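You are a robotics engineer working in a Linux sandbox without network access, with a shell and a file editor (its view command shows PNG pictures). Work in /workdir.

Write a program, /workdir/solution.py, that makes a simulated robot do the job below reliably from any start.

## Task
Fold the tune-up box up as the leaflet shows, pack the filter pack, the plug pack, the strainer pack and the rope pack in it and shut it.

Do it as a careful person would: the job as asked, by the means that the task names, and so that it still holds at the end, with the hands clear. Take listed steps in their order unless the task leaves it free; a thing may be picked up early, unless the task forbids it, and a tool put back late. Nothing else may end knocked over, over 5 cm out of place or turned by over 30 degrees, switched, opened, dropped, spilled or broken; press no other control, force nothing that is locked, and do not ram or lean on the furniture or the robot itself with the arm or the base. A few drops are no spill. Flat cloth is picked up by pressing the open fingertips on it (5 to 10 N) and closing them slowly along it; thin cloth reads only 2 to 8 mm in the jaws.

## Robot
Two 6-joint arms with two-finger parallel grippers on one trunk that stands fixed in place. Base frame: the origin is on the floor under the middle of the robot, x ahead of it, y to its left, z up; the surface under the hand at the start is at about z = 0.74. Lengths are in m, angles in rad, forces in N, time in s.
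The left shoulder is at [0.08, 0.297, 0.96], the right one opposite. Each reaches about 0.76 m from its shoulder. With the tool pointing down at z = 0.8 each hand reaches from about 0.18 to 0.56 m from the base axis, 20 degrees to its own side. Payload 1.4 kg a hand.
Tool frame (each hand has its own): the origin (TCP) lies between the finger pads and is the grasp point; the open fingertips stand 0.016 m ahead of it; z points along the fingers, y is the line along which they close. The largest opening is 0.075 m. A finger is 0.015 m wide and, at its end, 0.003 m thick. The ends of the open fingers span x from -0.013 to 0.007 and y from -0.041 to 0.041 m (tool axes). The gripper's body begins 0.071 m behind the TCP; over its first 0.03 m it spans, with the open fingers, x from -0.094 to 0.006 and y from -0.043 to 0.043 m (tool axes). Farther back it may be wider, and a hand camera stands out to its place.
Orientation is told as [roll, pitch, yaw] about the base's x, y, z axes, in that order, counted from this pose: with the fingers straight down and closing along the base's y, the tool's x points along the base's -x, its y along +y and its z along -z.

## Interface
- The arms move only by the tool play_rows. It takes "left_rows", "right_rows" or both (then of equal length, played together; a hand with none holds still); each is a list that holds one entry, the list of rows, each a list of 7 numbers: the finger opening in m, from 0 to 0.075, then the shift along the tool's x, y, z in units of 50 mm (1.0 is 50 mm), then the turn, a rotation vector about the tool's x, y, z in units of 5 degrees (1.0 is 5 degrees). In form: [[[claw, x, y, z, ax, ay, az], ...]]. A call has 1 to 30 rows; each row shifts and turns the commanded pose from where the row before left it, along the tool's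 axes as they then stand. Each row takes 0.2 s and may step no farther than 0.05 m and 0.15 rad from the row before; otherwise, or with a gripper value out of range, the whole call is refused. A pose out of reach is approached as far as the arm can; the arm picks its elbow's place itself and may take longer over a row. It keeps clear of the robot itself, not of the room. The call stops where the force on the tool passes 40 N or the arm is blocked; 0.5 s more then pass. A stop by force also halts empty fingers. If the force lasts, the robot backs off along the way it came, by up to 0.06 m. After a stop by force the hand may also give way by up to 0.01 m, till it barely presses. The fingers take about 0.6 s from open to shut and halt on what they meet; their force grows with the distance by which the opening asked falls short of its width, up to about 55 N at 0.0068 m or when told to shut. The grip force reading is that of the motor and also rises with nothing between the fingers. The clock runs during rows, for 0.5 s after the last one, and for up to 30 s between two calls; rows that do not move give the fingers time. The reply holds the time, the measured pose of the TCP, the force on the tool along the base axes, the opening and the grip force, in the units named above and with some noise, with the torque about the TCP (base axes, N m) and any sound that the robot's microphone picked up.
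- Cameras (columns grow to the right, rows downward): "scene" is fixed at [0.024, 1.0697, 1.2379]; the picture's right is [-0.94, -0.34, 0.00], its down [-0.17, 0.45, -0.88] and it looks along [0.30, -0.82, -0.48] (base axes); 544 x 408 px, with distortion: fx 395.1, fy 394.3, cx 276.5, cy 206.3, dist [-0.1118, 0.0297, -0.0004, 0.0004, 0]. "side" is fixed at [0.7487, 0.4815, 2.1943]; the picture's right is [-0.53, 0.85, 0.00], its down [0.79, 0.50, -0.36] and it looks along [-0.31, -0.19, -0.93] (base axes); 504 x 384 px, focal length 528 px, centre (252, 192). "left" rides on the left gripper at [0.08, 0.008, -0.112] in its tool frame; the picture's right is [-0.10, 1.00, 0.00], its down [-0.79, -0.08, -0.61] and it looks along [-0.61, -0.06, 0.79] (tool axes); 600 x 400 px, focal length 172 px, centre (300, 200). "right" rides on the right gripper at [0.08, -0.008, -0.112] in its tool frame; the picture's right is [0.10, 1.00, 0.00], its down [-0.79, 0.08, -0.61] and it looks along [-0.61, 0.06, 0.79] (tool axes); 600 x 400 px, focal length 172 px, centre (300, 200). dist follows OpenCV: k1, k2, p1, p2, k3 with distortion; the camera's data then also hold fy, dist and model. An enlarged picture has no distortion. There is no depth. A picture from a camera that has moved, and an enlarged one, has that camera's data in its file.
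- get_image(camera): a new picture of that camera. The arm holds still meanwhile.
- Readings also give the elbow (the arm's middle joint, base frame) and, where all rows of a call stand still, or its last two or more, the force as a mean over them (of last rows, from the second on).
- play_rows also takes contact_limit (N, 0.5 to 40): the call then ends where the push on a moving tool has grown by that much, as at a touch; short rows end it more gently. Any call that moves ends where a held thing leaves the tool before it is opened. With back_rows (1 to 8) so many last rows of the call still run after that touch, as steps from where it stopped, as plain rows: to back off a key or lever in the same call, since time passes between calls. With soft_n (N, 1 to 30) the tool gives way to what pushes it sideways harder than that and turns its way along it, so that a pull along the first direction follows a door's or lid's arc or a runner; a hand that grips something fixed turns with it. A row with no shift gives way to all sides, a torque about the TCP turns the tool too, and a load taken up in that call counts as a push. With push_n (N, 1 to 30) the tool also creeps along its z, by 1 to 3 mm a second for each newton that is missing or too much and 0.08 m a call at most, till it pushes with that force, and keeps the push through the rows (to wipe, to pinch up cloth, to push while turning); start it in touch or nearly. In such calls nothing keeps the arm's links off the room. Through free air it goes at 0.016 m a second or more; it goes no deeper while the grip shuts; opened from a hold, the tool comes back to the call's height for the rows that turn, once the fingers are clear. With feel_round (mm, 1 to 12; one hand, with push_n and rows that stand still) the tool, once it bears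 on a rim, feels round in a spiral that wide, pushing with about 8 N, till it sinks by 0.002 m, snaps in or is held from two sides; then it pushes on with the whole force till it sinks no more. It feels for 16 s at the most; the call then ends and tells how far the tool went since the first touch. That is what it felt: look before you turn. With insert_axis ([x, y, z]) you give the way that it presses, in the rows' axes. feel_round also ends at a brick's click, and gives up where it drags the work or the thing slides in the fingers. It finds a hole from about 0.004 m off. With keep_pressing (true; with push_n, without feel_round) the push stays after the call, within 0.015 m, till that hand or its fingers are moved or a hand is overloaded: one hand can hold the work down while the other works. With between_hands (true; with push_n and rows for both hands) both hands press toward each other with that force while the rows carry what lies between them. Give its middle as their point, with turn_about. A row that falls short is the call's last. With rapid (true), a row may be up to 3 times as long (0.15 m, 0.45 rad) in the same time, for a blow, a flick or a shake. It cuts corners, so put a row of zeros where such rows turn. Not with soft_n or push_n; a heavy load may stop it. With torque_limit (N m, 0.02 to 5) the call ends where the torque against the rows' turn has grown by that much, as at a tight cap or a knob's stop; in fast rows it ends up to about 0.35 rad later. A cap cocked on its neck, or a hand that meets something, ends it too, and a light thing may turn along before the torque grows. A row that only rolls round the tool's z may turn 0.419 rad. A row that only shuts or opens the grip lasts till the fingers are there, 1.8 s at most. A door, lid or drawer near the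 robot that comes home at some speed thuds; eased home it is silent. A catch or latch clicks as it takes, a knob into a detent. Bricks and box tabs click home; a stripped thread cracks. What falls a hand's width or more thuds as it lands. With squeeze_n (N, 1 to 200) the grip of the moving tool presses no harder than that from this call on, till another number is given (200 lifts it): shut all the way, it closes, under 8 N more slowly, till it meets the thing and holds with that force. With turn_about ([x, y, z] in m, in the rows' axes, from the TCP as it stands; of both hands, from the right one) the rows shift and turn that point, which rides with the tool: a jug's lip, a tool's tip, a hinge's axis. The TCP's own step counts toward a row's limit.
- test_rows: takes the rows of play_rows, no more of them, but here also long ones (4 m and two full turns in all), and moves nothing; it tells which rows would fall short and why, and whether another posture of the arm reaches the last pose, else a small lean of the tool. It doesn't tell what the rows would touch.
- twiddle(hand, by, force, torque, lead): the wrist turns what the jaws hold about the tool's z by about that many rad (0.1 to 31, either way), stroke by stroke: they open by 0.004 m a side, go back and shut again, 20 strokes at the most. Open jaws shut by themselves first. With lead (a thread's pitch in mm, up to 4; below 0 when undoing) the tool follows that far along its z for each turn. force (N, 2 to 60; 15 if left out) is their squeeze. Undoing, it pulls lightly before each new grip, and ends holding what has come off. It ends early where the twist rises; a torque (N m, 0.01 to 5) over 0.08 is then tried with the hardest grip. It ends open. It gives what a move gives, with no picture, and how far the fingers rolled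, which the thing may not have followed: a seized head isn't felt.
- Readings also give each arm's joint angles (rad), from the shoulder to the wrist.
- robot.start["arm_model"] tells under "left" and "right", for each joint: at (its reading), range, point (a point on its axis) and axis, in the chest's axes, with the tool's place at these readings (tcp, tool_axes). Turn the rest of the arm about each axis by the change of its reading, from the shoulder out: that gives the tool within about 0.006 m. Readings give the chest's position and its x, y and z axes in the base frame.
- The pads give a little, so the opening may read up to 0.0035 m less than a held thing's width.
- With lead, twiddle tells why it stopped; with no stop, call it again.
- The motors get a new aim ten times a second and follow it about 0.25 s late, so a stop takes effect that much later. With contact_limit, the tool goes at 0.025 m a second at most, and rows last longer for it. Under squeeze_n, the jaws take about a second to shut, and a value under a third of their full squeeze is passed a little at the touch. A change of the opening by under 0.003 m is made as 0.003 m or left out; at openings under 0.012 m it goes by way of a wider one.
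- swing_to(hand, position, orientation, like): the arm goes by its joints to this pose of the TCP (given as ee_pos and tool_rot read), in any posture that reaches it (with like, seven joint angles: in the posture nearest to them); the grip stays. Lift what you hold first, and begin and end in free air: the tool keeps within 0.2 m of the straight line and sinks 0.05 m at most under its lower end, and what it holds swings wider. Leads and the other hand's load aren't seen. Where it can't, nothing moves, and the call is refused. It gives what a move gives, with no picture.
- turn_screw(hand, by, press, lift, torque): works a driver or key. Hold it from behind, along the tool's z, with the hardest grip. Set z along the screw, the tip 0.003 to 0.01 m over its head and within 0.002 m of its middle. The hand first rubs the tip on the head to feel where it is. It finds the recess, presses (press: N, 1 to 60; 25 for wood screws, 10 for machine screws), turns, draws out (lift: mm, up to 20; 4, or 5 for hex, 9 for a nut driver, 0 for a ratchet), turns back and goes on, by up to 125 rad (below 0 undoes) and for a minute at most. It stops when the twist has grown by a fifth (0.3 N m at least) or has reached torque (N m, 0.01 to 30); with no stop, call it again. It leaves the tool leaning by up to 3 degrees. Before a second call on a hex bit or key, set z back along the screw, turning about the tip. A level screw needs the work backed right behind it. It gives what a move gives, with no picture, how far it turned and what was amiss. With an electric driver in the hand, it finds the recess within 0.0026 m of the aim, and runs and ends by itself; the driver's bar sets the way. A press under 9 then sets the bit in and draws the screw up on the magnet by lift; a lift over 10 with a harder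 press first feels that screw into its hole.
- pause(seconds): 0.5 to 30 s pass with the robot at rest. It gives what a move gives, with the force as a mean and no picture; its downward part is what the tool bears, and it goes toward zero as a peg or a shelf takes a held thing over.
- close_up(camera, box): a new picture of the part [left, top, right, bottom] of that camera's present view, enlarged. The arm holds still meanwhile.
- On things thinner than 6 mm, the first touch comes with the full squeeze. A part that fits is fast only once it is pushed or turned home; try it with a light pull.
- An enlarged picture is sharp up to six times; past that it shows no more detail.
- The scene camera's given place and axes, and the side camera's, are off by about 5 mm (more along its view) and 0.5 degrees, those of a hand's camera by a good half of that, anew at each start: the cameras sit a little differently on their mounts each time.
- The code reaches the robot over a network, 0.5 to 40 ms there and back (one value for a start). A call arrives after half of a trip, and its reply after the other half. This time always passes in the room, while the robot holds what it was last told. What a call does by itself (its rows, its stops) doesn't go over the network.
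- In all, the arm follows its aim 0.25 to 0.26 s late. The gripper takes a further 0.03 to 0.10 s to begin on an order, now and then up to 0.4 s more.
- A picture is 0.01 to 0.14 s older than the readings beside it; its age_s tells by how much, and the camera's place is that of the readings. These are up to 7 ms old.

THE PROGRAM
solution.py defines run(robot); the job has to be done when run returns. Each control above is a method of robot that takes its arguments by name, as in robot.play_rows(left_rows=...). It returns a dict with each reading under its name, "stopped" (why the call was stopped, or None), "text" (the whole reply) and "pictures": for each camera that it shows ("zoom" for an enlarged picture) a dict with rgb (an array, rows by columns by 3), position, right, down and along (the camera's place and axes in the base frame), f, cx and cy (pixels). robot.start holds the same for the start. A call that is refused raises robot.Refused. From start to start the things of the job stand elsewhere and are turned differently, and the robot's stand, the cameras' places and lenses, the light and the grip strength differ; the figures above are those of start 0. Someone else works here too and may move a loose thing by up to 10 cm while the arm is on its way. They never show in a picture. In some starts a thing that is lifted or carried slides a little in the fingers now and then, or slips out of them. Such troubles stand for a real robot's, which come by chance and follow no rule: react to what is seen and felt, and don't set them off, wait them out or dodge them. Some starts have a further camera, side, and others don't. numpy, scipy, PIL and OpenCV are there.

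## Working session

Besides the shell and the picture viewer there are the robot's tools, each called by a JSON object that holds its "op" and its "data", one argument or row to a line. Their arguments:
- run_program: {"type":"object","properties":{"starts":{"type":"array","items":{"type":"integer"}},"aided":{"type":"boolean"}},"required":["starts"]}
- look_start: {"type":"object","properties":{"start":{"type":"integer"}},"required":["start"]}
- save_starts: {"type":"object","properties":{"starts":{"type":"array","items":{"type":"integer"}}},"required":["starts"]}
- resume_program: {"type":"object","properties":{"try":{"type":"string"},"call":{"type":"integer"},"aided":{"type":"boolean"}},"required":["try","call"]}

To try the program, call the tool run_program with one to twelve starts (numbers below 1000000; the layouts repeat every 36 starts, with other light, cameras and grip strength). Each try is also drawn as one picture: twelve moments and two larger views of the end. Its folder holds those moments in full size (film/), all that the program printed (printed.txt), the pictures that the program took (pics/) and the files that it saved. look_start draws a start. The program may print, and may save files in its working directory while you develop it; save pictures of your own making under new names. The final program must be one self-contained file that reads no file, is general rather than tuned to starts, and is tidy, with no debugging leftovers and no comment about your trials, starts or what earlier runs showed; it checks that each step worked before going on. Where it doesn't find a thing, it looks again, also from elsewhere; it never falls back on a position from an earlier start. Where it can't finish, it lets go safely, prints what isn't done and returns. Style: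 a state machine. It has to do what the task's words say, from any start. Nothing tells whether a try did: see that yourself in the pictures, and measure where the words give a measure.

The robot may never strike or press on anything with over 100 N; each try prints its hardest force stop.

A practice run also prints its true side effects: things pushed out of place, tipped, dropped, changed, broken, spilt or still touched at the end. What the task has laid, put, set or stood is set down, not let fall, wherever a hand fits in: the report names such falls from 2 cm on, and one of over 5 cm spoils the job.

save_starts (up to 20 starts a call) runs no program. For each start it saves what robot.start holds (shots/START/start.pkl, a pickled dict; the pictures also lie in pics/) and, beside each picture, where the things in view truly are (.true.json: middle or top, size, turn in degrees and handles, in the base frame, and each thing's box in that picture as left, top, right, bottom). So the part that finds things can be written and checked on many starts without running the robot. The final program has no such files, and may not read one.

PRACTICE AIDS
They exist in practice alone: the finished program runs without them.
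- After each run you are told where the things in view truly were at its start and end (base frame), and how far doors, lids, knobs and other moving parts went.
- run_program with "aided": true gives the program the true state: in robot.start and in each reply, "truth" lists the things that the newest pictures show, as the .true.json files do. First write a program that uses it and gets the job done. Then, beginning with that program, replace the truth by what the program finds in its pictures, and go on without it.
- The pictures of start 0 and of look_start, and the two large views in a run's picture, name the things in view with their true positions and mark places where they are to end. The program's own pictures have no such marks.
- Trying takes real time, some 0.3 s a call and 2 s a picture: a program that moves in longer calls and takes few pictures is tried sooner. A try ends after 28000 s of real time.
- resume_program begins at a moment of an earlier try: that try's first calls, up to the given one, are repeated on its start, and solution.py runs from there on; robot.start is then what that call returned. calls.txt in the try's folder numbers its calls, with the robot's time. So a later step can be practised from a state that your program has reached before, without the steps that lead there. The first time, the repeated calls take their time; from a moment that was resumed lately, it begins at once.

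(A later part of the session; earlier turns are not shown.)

```bash
cd /workdir; sed -n 1,260p src/g_fold.py
```

```text
from f_plan import *


# ---------------------------------------------------------------- folding

TIP_POINT = np.array([1.0, 0.0, TIP])
TIP_CORNERS = cuboid((-6, 6), (-3, 3), (0,))
EVERYTHING = ("table", *PANELS)
FLAT = 6.0
HOVER = 6.0
EAR_PEAK = 148.0
FORK_ANGLE = 85.0
ARMS_APART = 20.0

# The inner fingertip's way round the front crease: inward, upward, the hand's outward lean and its opening.
FRONT_SWEEP = ((-122, 8, 35, 0), (-72, 8, 35, 0), (-64, 27, 35, 6), (-50, 50, 35, 24), (-29, 65, 35, 40), (0, 73, 35, 45),
               (22, 76, 35, 45), (36, 69, 33, 45), (42, 54, 20, 46), (39, 40, 8, 41), (31, 29, 0, 33), (20, 21, 0, 22),
               (10, 18, 0, 13))
PALM_EDGE = np.array([-94.0, 0.0, -71.0])


def leaning(tilt, toward, camera):
    """Tool orientation that leans from the vertical toward one heading, with the camera toward another."""
    return rot(rot(Z, toward) @ Y, tilt) @ aim(-Z, rot(Z, camera) @ X)


def leanings(tilts):
    return [(tilt, leaning(tilt, toward, camera)) for tilt in tilts for camera in range(0, 360, 30)
            for toward in (range(0, 360, 45) if tilt else (0,))]


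def outward_of(crease):
    """The way from a crease to its panel's free edge, in the flat blank."""
    return np.cross(Z, PANELS[crease][2])


def width_of(crease):
    _, point, _, outline = PANELS[crease]
    return 58.3 if crease == "ridge" else ((outline - point[:2]) @ outward_of(crease)[:2]).max()


def spot_on(crease, along, out):
    """A point of the flat blank's underside, so far along a crease and out from it."""
    _, point, axis, _ = PANELS[crease]
    return (point + along * np.abs(axis) + out * outward_of(crease)) * (1, 1, 0)


class Straddle:
    """Open fingers astride a crease: the inner one stands on the flat card, the outer one beyond the free edge."""

    def __init__(self, estimate, hand, crease, along, side, pitch):
        self.estimate, self.hand, self.crease = estimate, hand, crease
        self.along, self.side, self.pitch = along, side, pitch
        self.place()

    def place(self):
        """Lays out the inner fingertip's spot, as far from the crease as the opening allows."""
        parent, _, axis, _ = PANELS[self.crease]
        F = self.estimate.frames()[parent]
        angles = self.estimate.angles()
        self.angle = angles[self.crease] + angles["inner"] * (self.crease == "ridge")
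        self.width, self.top_roll = width_of(self.crease), 53.0 if self.crease == "ridge" else 42.0
        spare = 4.5 if self.angle < FLAT else 6.0
        self.inset = min(0.85 * self.width, OPEN - spare - self.width * cosd(0.88 * self.angle))
        self.point = apply(F, spot_on(self.crease, self.along, -self.inset) + CARD * Z)
        self.axis, self.out = F[:3, :3] @ axis, F[:3, :3] @ outward_of(self.crease)
        self.upright = aim(-Z, self.side * self.axis) @ rot(Y, self.pitch)

    def inner_tip(self, gap):
        x = np.interp(self.pitch, (-5, 5), (-5, 7))
        return np.array([x, -np.sign(self.upright[:, 1] @ self.out) * gap / 2, TIP])

    def pose(self, roll, gap=OPEN, height=0.0):
        return tip_pose(rot(self.axis, roll) @ self.upright, self.point + height * Z, self.inner_tip(gap))

    def stand_at(self, T, gap):
        """Takes over the spot where the inner fingertip really stands."""
        point = apply(T, self.inner_tip(gap))
        self.inset -= (point - self.point) @ self.out
        self.point = point

    def stuck_gap(self, roll):
        """The opening at a roll, while the free edge keeps its place on the outer pad."""
        across = self.width * sind(self.angle) - CARD + self.inset * sind(roll)
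        return self.inset * cosd(roll) + math.sqrt(self.width ** 2 - across ** 2)


class Folder(Room):
    ATTEMPTS = 8

    # -- choosing postures

    def ease(self, hand, poses, gap, touched, blocks, enough=15.0):
        """How comfortably a hand passes through poses; below zero it can't."""
        least = enough
        for T, around in zip(poses, blocks if isinstance(blocks, list) else itertools.repeat(blocks)):
            if posture(hand, T)[1] < -3:
                return -99.0
            least = min(least, self.joint_room(hand, T) - 5, self.room(hand, T, gap, around, touched))
            if least < 0:
                return -99.0
        return least

    def best(self, rated, what):
        score, choice = max(rated, key=lambda option: option[0], default=(-99.0, None))
        self.note(f"best {what}: {score:.1f}")
        if score < -50:
            raise Trouble("no room to " + what)
        return choice

    def low_panels(self):
        """The table and the panels that lie on it."""
        return ["table"] + [name for name, slab in zip(PANELS, panel_slabs(self.estimate.frames()))
                            if slab[:, 2].max() < TABLE_Z + 14]

    def floor_holds(self, hand, spots, blocks):
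        """Ways to hold the floor down with closed fingers, each as (ease, cost, pose)."""
        box, low, holds = self.estimate.box(), self.low_panels(), []
        for (cost, spot), (tilt, R) in itertools.product(spots, leanings((0, 15, 28))):
            if R[1, 2] * side_of(hand) < 0.01:
                T = tip_pose(R, apply(box, (*spot, CARD)), TIP_POINT)
                holds.append((self.ease(hand, [T], 0, low, blocks), cost + 0.12 * tilt, T))
        return holds

    def plan_together(self, hand, jobs, holds, what):
        """Picks a hold for the other hand and, for each job, one of its ways (ease, cost, balls, details)."""
        jobs = [[way for way in ways if way[0] >= 0] for ways in jobs]
        rated = []
        for ease, cost, T in sorted((hold for hold in holds if hold[0] >= 0), key=lambda hold: hold[1] - hold[0])[:60]:
            holder = coarse_balls(other(hand), T, 0)
            picks = []
            for ways in jobs:
                rooms = [min(ease, way[0], ball_gap(way[2], holder) - 9) for way in ways]
                picks.append(max(((room - way[1] if room >= 0 else -99.0, way[3]) for room, way in zip(rooms, ways)),
                                 key=lambda pick: pick[0], default=(-99.0, None)))
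            rated.append((min(score for score, _ in picks) - cost, (T, [details for _, details in picks])))
        return self.best(rated, what)

    def way_through(self, hand, poses, gaps, touched, blocks, cost, details):
        ease = self.ease(hand, poses, max(gaps), touched, blocks)
        balls = np.vstack([coarse_balls(hand, T, gap) for T, gap in zip(poses, gaps)]) if ease >= 0 else None
        return ease, cost, balls, details

    # -- holding the blank down

    def press(self, hand, R, point, force, **options):
        """Turns the tool about the point where it touches, and presses down there."""
        T = tip_pose(R, apply(self.where(hand), point), point)
        return self.go(hand, self.pushing(hand, T, -force * Z, point), **{"speed": 60.0, "settle": 1, **options})

    def bear_down(self, hand, T, force, point=TIP_POINT, within=1.5):
        """Sets a point of the fingers down at a pose, feels the touch and presses."""
        self.home_in(hand, shift(0, 0, HOVER) @ T, within=within)
        free = self.hands.force(hand)[2]
        for depth in (3, 6, 9):
            self.go(hand, shift(0, 0, -depth) @ T, speed=25, settle=1)
            if self.hands.force(hand)[2] > 4.5 + max(free, 0):
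                break
        else:
            raise Trouble("the fingers found nothing to press on")
        self.note(f"#touched {depth}", hand)
        self.press(hand, T[:3, :3], point, force + 0.3 * (force - self.hands.force(hand)[2]))
        self.note("#pressed", hand)

    def hold_down(self, hand, T):
        self.travel(hand, shift(0, 0, 60) @ T, grip=0)
        self.bear_down(hand, T, 17, within=4)
        self.note("hold", hand)

    def lift_off(self, hand, height=60.0, gap=None):
        """Stops pressing, opens if asked to, and rises from where the hand really is."""
        T = shift(0, 0, 3) @ self.where(hand)
        self.go(hand, T, speed=120, settle=1)
        if gap is not None:
            self.hands.set_grip(hand, gap, squeeze_n=200)
        self.go(hand, shift(0, 0, height) @ T, speed=120)
        self.rebase(hand)

    # -- folding a panel up with one hand

    def plan_straddle(self, creases, hands):
        blocks, rated = self.blocks(), []
        for crease, hand, side, pitch in itertools.product(creases, hands, (-1, 1), (-20, -10, 0, 10, 20)):
            middle, span = (237, 25) if "wing" in crease else (0, 20 if crease == "ridge" else 50)
            for along in (middle - span, middle, middle + span):
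                p = Straddle(self.estimate, hand, crease, along, side, pitch)
                poses = [p.pose(-3, height=40), p.pose(-3, height=-8), p.pose(p.top_roll + 3, 62), p.pose(37, 13)]
                rated.append((self.ease(hand, poses, OPEN, EVERYTHING, blocks, 25) - 0.25 * abs(pitch)
                              - 0.02 * abs(along - middle), p))
        return self.best(rated, "fold the " + " or ".join(creases))

    def roll_through(self, p, stages, force, grip=None, **options):
        """Takes the hand through (roll, opening) stages while its inner fingertip keeps pressing."""
        p.stand_at(self.where(p.hand), self.hands.gap(p.hand))
        aims = [self.pushing(p.hand, p.pose(roll, gap), -force * Z, p.inner_tip(gap)) for roll, gap in stages]
        self.go(p.hand, *aims, grip=grip or [gap for _, gap in stages], speed=45, turn=20, **options)
        self.note(f"#roll {stages[-1][0]} inset {p.inset:.1f}", p.hand)

    def prise(self, p):
        """Stands the outer finger on the table, squeezes the edge of a flat panel and rolls it up a little."""
        hand, roll, outer_tip = p.hand, -3.0, p.inner_tip(-OPEN)
        self.bear_down(hand, p.pose(roll), 23, outer_tip)
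        for _ in range(6):
            torque = np.dot(self.hands.reply[hand + "_wrist_torque"], p.axis)
            self.note(f"#level {roll:.1f} lever {1000 * torque / self.hands.force(hand)[2]:.0f}", hand)
            if 1000 * torque < 28 * self.hands.force(hand)[2]:
                break
            roll += 0.8
            self.press(hand, p.pose(roll)[:3, :3], outer_tip * (1, 0.5, 1), 23)
        self.go(hand, grip=50, settle=3, squeeze_n=16)
        self.note("#shut", hand)
        if self.hands.gap(hand) > 55:
            self.roll_up(p, ((7, 20), (32, p.top_roll)), 22)

    def lever(self, p):
        """Takes a panel by its edge, which stands clear of the table or juts out over it."""
        roll = 0.0 if p.angle >= FLAT else -6.0
        self.bear_down(p.hand, p.pose(roll), 18, p.inner_tip(OPEN))
        self.roll_through(p, [(roll, p.stuck_gap(roll))], 18, grip=34, settle=3, squeeze_n=9)
        self.roll_up(p, ((10, 20), (30, 40)), 17)

    def roll_up(self, p, legs, force):
        """Rolls a panel up by its edge, which sticks to the outer finger."""
        for rolls in legs:
            p.stand_at(self.where(p.hand), self.hands.gap(p.hand))
            self.roll_through(p, [(roll, p.stuck_gap(roll) - 1.5) for roll in rolls], force, grip=34, squeeze_n=9)
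        self.hands.pause(5)
        self.note("held", p.hand)
        self.roll_through(p, [(legs[-1][-1] - 3, OPEN)], 6, squeeze_n=200, settle=1)
        self.go(p.hand, p.pose(legs[-1][-1] - 8, height=30), speed=100)

    def clamp(self, p):
        """Bends a raised panel far over with the outer finger."""
        roll = 35.0
        self.bear_down(p.hand, p.pose(0), 16, p.inner_tip(OPEN))
        parallel = p.inset * cosd(roll) + 5
        self.roll_through(p, [(0, 66), (9, 54), (18, 0.5 * (54 + parallel))], 16, squeeze_n=14)
        self.roll_through(p, [(roll, parallel)], 15)
        self.roll_through(p, [(roll, 13)], 15)
        self.hands.pause(10)
        self.note("held", p.hand)
        self.roll_through(p, [(roll, 40), (12, 68)], 8, squeeze_n=200)

    def fold_up(self, crease, least, hands=HANDS):
        """Bends a panel over, again and again, until it stays at the least angle."""
        p = self.plan_straddle([crease], hands)
        self.park(other(p.hand))
        self.travel(p.hand, p.pose(0, height=max(45, p.width * sind(p.angle) + 12)), grip=OPEN)
        for _ in range(self.ATTEMPTS):
            self.look(p.hand)
            p.place()
            if p.angle >= least:
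                return
            lies_flat = p.angle < FLAT and self.on_table(apply(p.pose(0), p.inner_tip(-OPEN))[None], 0)
            (self.prise if lies_flat else self.lever if p.angle < 39 else self.clamp)(p)
            self.go(p.hand, shift(0, 0, 25) @ self.where(p.hand), p.pose(0, height=70), grip=OPEN, speed=100, settle=1,
                    squeeze_n=200)
            self.rebase(p.hand)
            self.disturbed(crease)
        raise Trouble(f"the {crease} does not stay up")
```

```bash
cd /workdir; sed -n 260,500p src/g_fold.py
```

```text
        raise Trouble(f"the {crease} does not stay up")

    # -- moving the blank

    def take_wall(self, hand, grasp, gap, squeeze):
        """Grips a wall by its faces, at a pose given relative to the floor."""
        self.travel(hand, self.estimate.frames()["floor"] @ grasp @ shift(0, 0, -45), grip=gap)
        self.look(hand)
        self.home_in(hand, self.estimate.frames()["floor"] @ grasp, within=2)
        self.hands.set_grip(hand, 0, squeeze_n=squeeze)
        self.note("gripped", hand)
        if not 1.2 < self.hands.gap(hand) < 14:
            raise Trouble("the fingers missed the wall")

    def drag(self, hand, crease, goal):
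        """Takes a raised side wall by its faces and slides the blank to a new place."""
        box, blocks, rated = self.estimate.box(), self.blocks(), []
        for along, side, pitch in itertools.product((-40, 0, 40), (-1, 1), (-20, 0, 20)):
            point = apply(panel_frames(self.estimate.angles())[crease], spot_on(crease, along, 25) + CARD / 2 * Z)
            grasp = tip_pose(aim(-Z, side * Y) @ rot(Y, pitch), point, TIP_POINT)
            ease = min(self.ease(hand, [box @ grasp], 30, EVERYTHING, blocks),
                       *(self.joint_room(hand, blend(box, goal, s) @ grasp) - 5 for s in (0.5, 1)))
            rated.append((ease - 0.1 * abs(pitch) if ease >= 0 else -99, grasp))
        grasp = self.best(rated, "take hold of the blank")
        self.take_wall(hand, grasp, 36, 25)
        box = self.estimate.box()
        self.go(hand, *[blend(box, goal, s) @ grasp for s in np.linspace(0, 1, 6)[1:]], speed=90, turn=20, settle=2)
        self.note("dragged", hand)
        arrived = self.where(hand) @ inv(grasp)
        self.estimate.x[self.estimate.part["place"]] = *arrived[:2, 3], heading(arrived[:, 0])
        self.lift_off(hand, gap=30)
        self.disturbed(crease)

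    # -- turning the ears in

    def touching(self, R, angles, panel, spot):
        """The pose in which the closed fingers touch a panel's outer face at a spot, or else its free edge."""
        F = self.estimate.frames(changes=angles)[panel]
        normal = -F[:3, 2]
        T = tip_pose(R, apply(F, spot) - normal * (TIP_CORNERS @ R.T @ normal).min(), TIP_POINT)
        away = normal if normal[2] > 0.5 else unit(normal * (1, 1, 0))
        slab = Blocks({panel: panel_block(panel, F)})
        balls = finger_balls(T, 0)
        step = 0.0
        while (depth := -slab.gaps(balls + np.r_[step * away, 0])[0]) > 0.5:
            step += depth
        return shift(step * away) @ T

    def ear_pose(self, ear, R, angle):
        side = PANELS[ear][0]
        spot = spot_on(ear, np.sign(PANELS[side][1][0]) * 120, 45)
        return self.touching(R, {ear: angle, side: FORK_ANGLE}, ear, spot)

    def fork_poses(self, side, end):
        """Poses in which the fingers stand on the floor at one end of a side wall, with the wall between them."""
        _, point, axis, _ = PANELS[side]
        for along, camera, pitch in itertools.product((36, 48, 60), (-1, 1), (-32, -22, -12, 0, 12, 22, 32)):
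            R = rot(axis, FORK_ANGLE - 90) @ aim(-Z, camera * Y) @ rot(Y, pitch)
            tip = (np.interp(pitch, (-5, 5), (-5, 7)), 0, TIP)
            yield 0.1 * abs(pitch), self.estimate.box() @ tip_pose(R, (point[0], end * along, CARD), tip)

    def ear_ways(self, hand, ear):
        """Tool orientations to push an ear with."""
        side, angles, ways = PANELS[ear][0], (-20, 0, 35, 70, 110, EAR_PEAK), []
        blocks = [self.blocks({ear: max(a, 0), side: FORK_ANGLE}) for a in angles]
        touched = [ear, *self.low_panels()]
        for tilt, R in leanings((0, 14, 26)):
            if posture(hand, self.ear_pose(ear, R, 90))[1] > 5:
                poses = [self.ear_pose(ear, R, a) for a in angles]
                ways.append(self.way_through(hand, poses, [0] * len(poses), touched, blocks, 0.1 * tilt, R))
        return ways

    def fork(self, hand, T):
        """Keeps a side wall upright between the fingers and presses the blank down."""
        self.travel(hand, shift(0, 0, 72) @ T, grip=36)
        self.go(hand, shift(0, 0, 20) @ T, shift(0, 0, HOVER) @ T, grip=[36, 24], speed=70)
        self.hands.set_grip(hand, 5)
        self.bear_down(hand, T, 17, within=4)
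        self.note("fork", hand)

    def push_ear(self, hand, ear, R, peak):
        first = self.estimate.angles()[ear] - 22
        poses = [self.ear_pose(ear, R, a) for a in np.linspace(first, peak, 9)]
        self.travel(hand, shift(0, 0, 50) @ poses[0], grip=0)
        self.go(hand, *poses, speed=70, settle=1)
        self.note("peak", hand)
        self.hands.pause(8)
        back = [self.ear_pose(ear, R, a) for a in np.linspace(peak, 60, 4)[1:]]
        self.go(hand, *back, shift(0, 0, 50) @ back[-1], speed=100)

    def turn_back_ear(self, ear):
        """The right hand keeps the side wall from tipping in, which would jam the ear on the card below."""
        side, touched = PANELS[ear][0], [PANELS[ear][0], *self.low_panels()]
        blocks = self.blocks({ear: EAR_PEAK, side: FORK_ANGLE})
        holds = [(self.ease("right", [T, shift(0, 0, 50) @ T], 30, touched, blocks), cost, T)
                 for cost, T in self.fork_poses(side, -1)]
        hold, (R,) = self.plan_together("left", [self.ear_ways("left", ear)], holds, "turn the " + ear + " in")
        self.park("left")
        self.fork("right", hold)
        self.push_ear("left", ear, R, EAR_PEAK)
        self.lift_off("right", 70, gap=30)
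        self.disturbed(ear)

    def turn_front_ears(self, ears):
        """The back ears now prop the side walls, so the left hand only holds the floor."""
        spots = [(0.04 * abs(u) + 0.04 * (60 - v), (u, v)) for u in (-35, 0, 35) for v in (20, 50)]
        holds = self.floor_holds("left", spots, self.blocks({ear: 140 for ear in ears}))
        hold, turns = self.plan_together("right", [self.ear_ways("right", ear) for ear in ears], holds,
                                         "turn the front ears in")
        self.park("right")
        self.hold_down("left", hold)
        for ear, R in zip(ears, turns):
            self.push_ear("right", ear, R, EAR_PEAK)
            self.disturbed(ear)
        self.lift_off("left", 70)

    def park(self, hand):
        """Takes a hand to its own side, out of the other one's way."""
        T = frame(TOOL_DOWN, (250, 390 * side_of(hand), 930))
        if apart(self.where(hand), T)[0] > 40:
            self.travel(hand, T)

    # -- rolling the front wall over

    def front_path(self):
        """Stages (pose, opening) in which the inner fingertip raises the front wall and wraps the inner wall round
        the ears, while the outer finger comes to back the front wall."""
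        box = self.estimate.box()
        return [(box @ tip_pose(rot(X, lean) @ aim(-Z, -X), (-40, w - 86.6, z), (1, gap / 2, TIP)), gap)
                for w, z, lean, gap in FRONT_SWEEP]

    def palm_on_ridge(self):
        """The pose in which the fingers enclose the front wall and the palm's edge rests on it."""
        return self.estimate.box() @ tip_pose(rot(Y, 24) @ aim(-Z, -X), (68, -83.3, 57), PALM_EDGE)

    def plan_front(self):
        touched = ["front", "ridge", "inner", "near front ear", "far front ear", *self.low_panels()]
        blocks = self.blocks({"front": 90, "ridge": 90, "inner": 90})
        poses, gaps = zip(*self.front_path())
        ease, cost, balls, _ = self.way_through("right", poses, gaps, touched, blocks, 0.0, None)
        if ease >= 0:
            ease = min(ease, self.joint_room("right", self.palm_on_ridge()) - 5)
            balls = np.vstack([balls, coarse_balls("right", self.palm_on_ridge(), 13)]) + (0, 0, 0, 10)
        spots = [(0.1 * abs(u + 35), (u, v)) for u in (-35, -10) for v in (35, 55)]
        return self.plan_together("right", [[(ease, cost, balls, None)]], self.floor_holds("left", spots, blocks),
                                  "roll the front wall over")[0]

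    def sweep(self, hand, stages, push, **options):
        aims = [self.pushing(hand, T, push, (1, gap / 2, TIP)) for T, gap in stages]
        self.go(hand, *aims, grip=[gap for _, gap in stages], settle=1, **options)

    def clicked(self):
        return "click" in self.hands.reply.get("heard", "")

    def lock_front(self):
        """Presses the ridge down with the palm and works the inner wall to and fro until its tabs click in."""
        hand = "right"
        self.hands.set_grip(hand, 0, squeeze_n=25)
        self.note("shut", hand)
        self.hands.set_grip(hand, 13, squeeze_n=200)
        T, inward = self.palm_on_ridge(), self.estimate.box()[:3, 1]
        T = shift(inward * ((apply(self.where(hand), TIP_POINT) - apply(T, TIP_POINT)) @ inward)) @ T
        self.go(hand, shift(0, 0, 8) @ T, speed=40, turn=15, settle=1)
        for depth in (0, 4, 8, 12):
            self.go(hand, shift(0, 0, -depth) @ T, speed=25, settle=1)
            self.note(f"down {depth}", hand)
            if self.clicked() or self.hands.force(hand)[2] > 14:
                break
        for force in (22, 26, 28, 30, 30, 32):
            for act in (lambda: self.press(hand, T[:3, :3], PALM_EDGE, force),
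                        lambda: self.hands.set_grip(hand, 0, squeeze_n=30),
                        lambda: self.hands.set_grip(hand, 13, squeeze_n=200)):
                if self.clicked():
                    return True
                act()
                self.note("work", hand)
        return self.clicked()

    def roll_front(self):
        hold = self.plan_front()
        self.park("right")
        self.hold_down("left", hold)
        self.travel("right", shift(0, 0, 50) @ self.front_path()[0][0], grip=0)
        self.look("right")
        path, inward = self.front_path(), self.estimate.box()[:3, 1]
        self.home_in("right", path[0][0], within=2)
        for stage in path[1:]:
            self.sweep("right", [stage], 2 * inward, speed=50, turn=20, squeeze_n=20)
        locked = self.lock_front()
        self.leave_front(locked)

    def leave_front(self, locked):
        self.go("right", shift(0, 0, 10) @ self.where("right"), grip=16, speed=60, squeeze_n=200)
        self.go("right", shift(0, 0, 10) @ self.front_path()[-1][0], speed=60, turn=20)
        self.lift_off("right", 60, gap=30 if locked else 16)
        self.lift_off("left", 70)
        self.disturbed("front")

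    # -- folding the back wall up, with the lid on the table

    def plan_rock(self, plans):
        """Picks a grasp on a side wall and the first of the lists of tilts that the arm can follow."""
        rated = []
        for rank, tilts in enumerate(plans):
            floors = [self.estimate.frames(changes={"back": tilt})["floor"] for tilt in tilts]
            blocks = [self.blocks({"back": tilt}) for tilt in (tilts[0], *tilts, tilts[-1])]
            for u, v, z, side, pitch in itertools.product((-96.5, 96.5), (-25, 0, 25), (27, 35), (-1, 1), range(0, 41, 4)):
                grasp = tip_pose(aim(-Z, side * Y) @ rot(Y, side * pitch), (u, v, z), TIP_POINT)
                poses = [F @ grasp for F in floors]
                poses = [poses[0] @ shift(0, 0, -45), *poses, poses[-1] @ shift(0, 0, -45)]
                ease = self.ease("left", poses, 20, ["near side", "far side"], blocks, 8)
                rated.append((ease - 0.2 * z - 8 * rank, (grasp, tilts[1:])))
        return self.best(rated, "tip the tray")

    def rock(self, *plans):
        """Takes the tray by a side wall and tips it about the back crease."""
        hand, self.estimate.lying_on = "left", "back"
        grasp, tilts = self.plan_rock([(self.estimate.angles()["back"], *tilts) for tilts in plans])
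        self.park(other(hand))
        self.take_wall(hand, grasp, 30, 45)
        grasp = inv(self.estimate.frames()["floor"]) @ self.where(hand)
        pivot = apply(inv(grasp), PANELS["back"][1])
        for a, b in zip((self.estimate.angles()["back"], *tilts), tilts):
            floors = [self.estimate.frames(changes={"back": t})["floor"] for t in np.linspace(a, b, 2 + int(abs(b - a) / 6))]
            self.go(hand, *[self.pushing(hand, F @ grasp, -2 * Z, pivot) for F in floors], speed=60, turn=18, settle=2)
            self.note(f"tilt {b}", hand)
            if b > a:
                self.hands.pause(10)
        self.go(hand, self.where(hand), grip=30, settle=2, squeeze_n=200)
        self.note("opened", hand)
        self.go(hand, self.where(hand) @ shift(0, 0, -45), speed=100)
        self.rebase(hand)
        if tilts[-1] <= 0:
            self.estimate.lying_on = "floor"
        self.disturbed("back")

    def tip_up(self):
        self.rock(*[(peak, 0.46 * peak) for peak in (93, 88, 83)])

    def tip_down(self):
        self.rock((0,))
```

```bash
cd /workdir; cat src/h_shut.py src/i_pack.py
```

```text
from g_fold import *


# ---------------------------------------------------------------- shutting the lid

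RIDGE_TOP = (-82.5, 56.0)
LID_HALF_SHUT = 60.0
NEAR_HINGE = 35.0
TUCK = ((62, 72), (64, 86), (66, 99), (68, 110), (73, 110), (78, 106))      # lid and flap while the flap goes in
FRONT_WALL = ["front", "ridge", "inner", "near front ear", "far front ear"]


class Closer(Folder):
    def lid_pose(self, way, lid, back=90.0, spot=None):
        """Fingers on the lid; unless told where, the nearer to its hinge the farther it is shut."""
        R, u = way
        spot = spot or np.interp(lid, (15, LID_HALF_SHUT), (135, NEAR_HINGE))
        return self.touching(R, {"back": back, "lid": lid}, "lid", spot_on("lid", u, spot))

    def flap_pose(self, way, lid, flap):
        R, u = way
        return self.touching(R, {"back": 90, "lid": lid, "flap": flap}, "flap", spot_on("flap", u, 28))

    def ridge_pose(self, way):
        R, u = way
        return tip_pose(R, apply(self.estimate.box(), (u, *RIDGE_TOP)), TIP_POINT)

    def plan_shutting(self):
        """How the left hand pushes the lid, and how the right one holds the front wall and then tucks the flap in."""
        angles, yaw = self.estimate.angles(), heading(self.estimate.box()[:, 0])
        stages = [(angles["lid"], angles["back"]), (angles["lid"], 90), (35, 90), (90, 90), (TUCK[-1][0], 90)]
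        blocks = [self.blocks({"lid": lid, "back": back}) for lid, back in stages]
        pushes, tucks = [], []
        for u, tilt, aside, camera in itertools.product((-30, 0), (30, 40), (-30, 0, 30), range(0, 360, 30)):
            way = leaning(tilt, yaw + 90 + aside, camera), u
            if posture("left", self.lid_pose(way, 90))[1] > 5:
                poses = [self.lid_pose(way, *stage) for stage in stages]
                ease = self.ease("left", poses, 0, ["lid", "flap"], blocks)
                pushes.append((ease, 0.05 * abs(u) + 0.03 * abs(aside), coarse_balls("left", poses[-1], 0), way))
        for u, tilt, camera in itertools.product((-30, 0, 30), (35, 45), (165, 180, 195, 210)):
            way = leaning(tilt, yaw - 90, yaw + camera), u
            poses = [self.lid_pose(way, 90, spot=135), self.flap_pose(way, *TUCK[-1]),
                     self.flap_pose(way, *TUCK[0]) @ shift(0, 0, -30), self.ridge_pose(way)]
            ease = self.ease("right", poses, 0, ["flap", "lid", *FRONT_WALL], [blocks[-2]] + 3 * blocks[-1:])
            tucks.append((ease, 0.05 * abs(u) + 0.1 * abs(camera - 180), coarse_balls("right", poses[0], 0), way))
        rooms = [(min(a[0], b[0], ball_gap(a[2], b[2]) - ARMS_APART), a, b) for a in pushes for b in tucks]
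        return self.best([(room - a[1] - b[1], (a[3], b[3])) for room, a, b in rooms if room >= 0], "shut the lid")

    def lower_lid(self, push, tuck):
        """The right hand holds the front wall while the left one raises the back wall and brings the wings in."""
        self.park("left")
        self.travel("right", shift(0, 0, 35) @ self.ridge_pose(tuck), grip=0)
        self.look("right")
        self.bear_down("right", self.ridge_pose(tuck), 10)
        self.note("holding", "right")
        angles = self.estimate.angles()
        self.travel("left", self.lid_pose(push, angles["lid"], angles["back"] - 9) @ shift(0, 0, -30), grip=0)
        self.look("left")
        angles = self.estimate.angles()
        self.go("left", *[self.lid_pose(push, angles["lid"], back) for back in np.linspace(angles["back"] - 9, 90, 7)],
                *[self.lid_pose(push, lid) for lid in np.linspace(angles["lid"], LID_HALF_SHUT, 8)[1:]], speed=70, settle=1)
        self.L("swept", "left")
        self.go("left", self.on_lid(push, LID_HALF_SHUT), settle=1)
        self.L("down", "left")
        self.assume({"back": 90, "lid": LID_HALF_SHUT})

    def on_lid(self, push, lid):
        """The aim at which the left hand holds the lid at an angle, against its crease."""
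        normal = self.estimate.frames(changes={"back": 90, "lid": lid})["lid"][:3, 2]
        return self.pushing("left", self.lid_pose(push, lid), 4 * normal, TIP_POINT)

    def tuck_flap(self, push, tuck):
        first = LID_HALF_SHUT, self.estimate.angles()["flap"] - 12
        self.go("right", shift(0, 0, 4) @ self.where("right") @ shift(0, 0, -25), shift(-45 * self.estimate.box()[:3, 1]) @ self.ridge_pose(tuck) @ shift(0, 0, -25),
                self.flap_pose(tuck, *first) @ shift(0, 0, -30), speed=80, settle=1)
        self.look("right")
        self.home_in("right", self.flap_pose(tuck, *first), within=2)
        self.L("ready", "right")
        for lid, flap in TUCK:
            self.move({"left": [self.on_lid(push, lid)], "right": [self.flap_pose(tuck, lid, flap)]}, speed=25, settle=1)
            self.L(f"tuck {lid} {flap}", "left", "right")
        self.go("right", self.where("right") @ shift(0, 0, -50), speed=80)
        self.L("away", "left")

    def press_home(self, push, tuck):
        self.go("right", shift(0, 0, 40) @ self.lid_pose(tuck, 74, spot=135), speed=80)
        for lid in (78, 82, 86, 90):
            self.move({"left": [self.on_lid(push, lid)], "right": [self.lid_pose(tuck, lid, spot=135)]}, speed=25, settle=1)
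            self.L(f"press {lid}", "left", "right")
        self.press("right", tuck[0], TIP_POINT, 14)
        self.L("home", "right")
        self.lift_off("right")
        self.L("right off", "right")
        self.lift_off("left")
        self.L("off", "left")
        self.park("right")
        self.park("left")
        self.hands.pause(20)
        self.shot("end", centre=(0, -40, 60), r=130)
        self.note(fmt_all(self))

    def shut(self):
        ways = self.plan_shutting()
        self.lower_lid(*ways)
        self.tuck_flap(*ways)
        self.press_home(*ways)
def fmt_all(R): return str({k:R.ang[k] for k in ('back','lid','flap','near wing','far wing') if k in R.ang})
from h_shut import *


# ---------------------------------------------------------------- packing

PACK_SIZES = {"rope": (66, 50, 24), "plug": (88, 25, 25), "filter": (100, 52, 26), "strainer": (70, 30, 28)}
SEATS = {"rope": (40, 36, 0), "strainer": (-40, 47, 0), "filter": (25, -34, 0), "plug": (-57, -22, 90)}
PACK_SQUEEZE = 12.0
CARRY_HEIGHT = 68.0


def half_size(name):
    return np.array(PACK_SIZES[name]) / 2


def pack_balls(name):
    """Balls that fill a pack, in its own frame."""
    half = half_size(name)
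    radius = half.min()
    along, across = (np.linspace(radius - h, h - radius, math.ceil(h / radius)) for h in half[:2])
    return np.array([(a, b, 0, radius + 1) for a in along for b in across])


class Packer(Closer):
    def put(self, name, pose):
        self.things[name] = (pose, half_size(name))

    def seats(self, name):
        u, v, yaw = SEATS[name]
        return [self.estimate.box() @ planar(u, v, yaw + turn, CARD + half_size(name)[2]) for turn in (0, 180)]

    def plan_carry(self, name, goals, hands):
        """Picks a hand, a grasp (the tool in the pack's frame), an opening and one of the goals."""
        pose, half = self.things[name]
        blocks, rated = self.blocks(), []
        for hand, side, pitch in itertools.product(hands, (-1, 1), range(-48, 37, 12)):
            grasp = tip_pose(aim(-Z, side * X) @ rot(Y, pitch), (0, 0, 17 - half[2]), (-3, 0, 6))
            poses = [pose @ grasp, shift(0, 0, CARRY_HEIGHT) @ pose @ grasp]
            gap = min(OPEN, 2 * half[1] + 26)
            ease = self.ease(hand, poses, gap, [name], blocks, 4)
            for goal in goals if ease >= 0 else ():
                there = [goal @ grasp, shift(0, 0, CARRY_HEIGHT) @ goal @ grasp]
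                room = self.ease(hand, there, 2 * half[1] + 6, [name, "table", "floor"], blocks, 8)
                rated.append((ease + room - 0.05 * abs(pitch), (hand, grasp, gap, goal)))
        return self.best(rated, f"carry the {name} pack")

    def pick(self, hand, name, grasp, gap):
        self.travel(hand, shift(0, 0, 55) @ self.things[name][0] @ grasp, grip=gap)
        self.see_pack(hand, name)
        T = self.things[name][0] @ grasp
        self.home_in(hand, shift(0, 0, 32) @ T, within=2)
        if self.go(hand, T, settle=1, contact_limit=15):
            raise Trouble(f"the fingers met something beside the {name} pack")
        self.hands.set_grip(hand, 0, squeeze_n=PACK_SQUEEZE)
        self.note("took " + name, hand)
        if abs(self.hands.gap(hand) - PACK_SIZES[name][1]) > 6:
            raise Trouble(f"the fingers missed the {name} pack")
        return inv(self.things.pop(name)[0]) @ self.where(hand)

    def carry(self, name, goals, hands=("right",)):
        hand, grasp, gap, goal = self.plan_carry(name, goals, hands)
        self.park(other(hand))
        box = self.estimate.box()
        grasp = self.pick(hand, name, grasp, gap)
        self.go(hand, shift(0, 0, CARRY_HEIGHT) @ self.where(hand), speed=100)
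        load = pack_balls(name)
        load[:, :3] = apply(inv(grasp), load[:, :3])
        self.travel(hand, shift(0, 0, CARRY_HEIGHT) @ goal @ grasp, load=load, speed=120)
        self.look(hand)
        grasp = self.see_held(hand, name, grasp)
        goal = self.estimate.box() @ inv(box) @ goal
        self.home_in(hand, shift(0, 0, 58) @ goal @ grasp, within=2)
        self.home_in(hand, shift(0, 0, 32) @ goal @ grasp, within=1.5)
        self.note("over", hand)
        self.go(hand, shift(0, 0, -2) @ goal @ grasp, settle=1, contact_limit=12)
        self.note("down", hand)
        self.go(hand, grip=PACK_SIZES[name][1] + 7, settle=1, squeeze_n=200)
        self.put(name, goal)
        self.go(hand, shift(0, 0, 70) @ self.where(hand), speed=80)
        self.note("left", hand)

    def is_free(self, name, pose, margin):
        """Whether a pack could lie there, on the table and clear of everything else."""
        balls = pack_balls(name)
        balls[:, :3] = apply(pose, balls[:, :3])
        blocks = self.blocks()
        return self.on_table(balls, 15) and all(gap > margin for n, gap in zip(blocks.names, blocks.gaps(balls)) if n != name)

    def parking_places(self, name):
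        places = [planar(x, y, yaw, TABLE_Z + half_size(name)[2]) for y in range(-440, -270, 40) for x in range(280, 530, 40)
                  for yaw in (0, 180)]
        return [pose for pose in places if self.is_free(name, pose, 35)]

    def fetch(self, name):
        """Presses the closed fingertips on a pack that is too far off to be gripped, and slides it nearer."""
        pose, half = self.things[name]
        top, blocks, rated = apply(pose, half * Z), self.blocks(), []
        for hand in HANDS:
            outward = heading(top - arm_base(hand))
            pulls = [(length * (rot(Z, outward + aside) @ -X), length * cosd(aside)) for aside in range(-60, 61, 20) for length in (70, 110, 150)]
            pulls = [(pull, gain) for pull, gain in pulls if all(self.is_free(name, shift(s * pull) @ pose, 5 + 20 * s) for s in (0.25, 0.5, 0.75, 1))]
            for tilt, camera in itertools.product((30, 40, 50, 58, 65), (-100, -75, -50, 0, 50, 75, 100)):
                T = tip_pose(leaning(tilt, outward + 180, outward + 180 + camera), top, TIP_POINT)
                ease = self.ease(hand, [T, shift(0, 0, 40) @ T], 0, [name], blocks, 12)
                rated += [(min(ease, self.ease(hand, [shift(s * pull) @ T for s in (0.5, 1)], 0, [name], blocks)) + 0.1 * gain
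                           - 0.1 * tilt - 15 * (hand == "left"), (hand, T, pull)) for pull, gain in pulls if ease >= 0]
        hand, T, pull = self.best(rated, f"reach the {name} pack")
        self.park(other(hand))
        self.travel(hand, shift(0, 0, 40) @ T, grip=0)
        self.see_pack(hand, name)
        T = shift(self.things[name][0][:3, 3] - pose[:3, 3]) @ T
        self.home_in(hand, shift(0, 0, HOVER) @ T, within=2)
        self.note(f"hover {T[:3, 2]} {pull}", hand)
        aims = [self.pushing(hand, shift(s * pull) @ T, -6 * Z, TIP_POINT) for s in np.linspace(0, 1, 5)]
        self.go(hand, aims[0], speed=25, settle=1)
        self.note("pressed", hand)
        self.go(hand, *aims[1:], speed=50, settle=1)
        self.note("pulled", hand)
        self.lift_off(hand)
        self.put(name, shift(pull) @ self.things[name][0])
```

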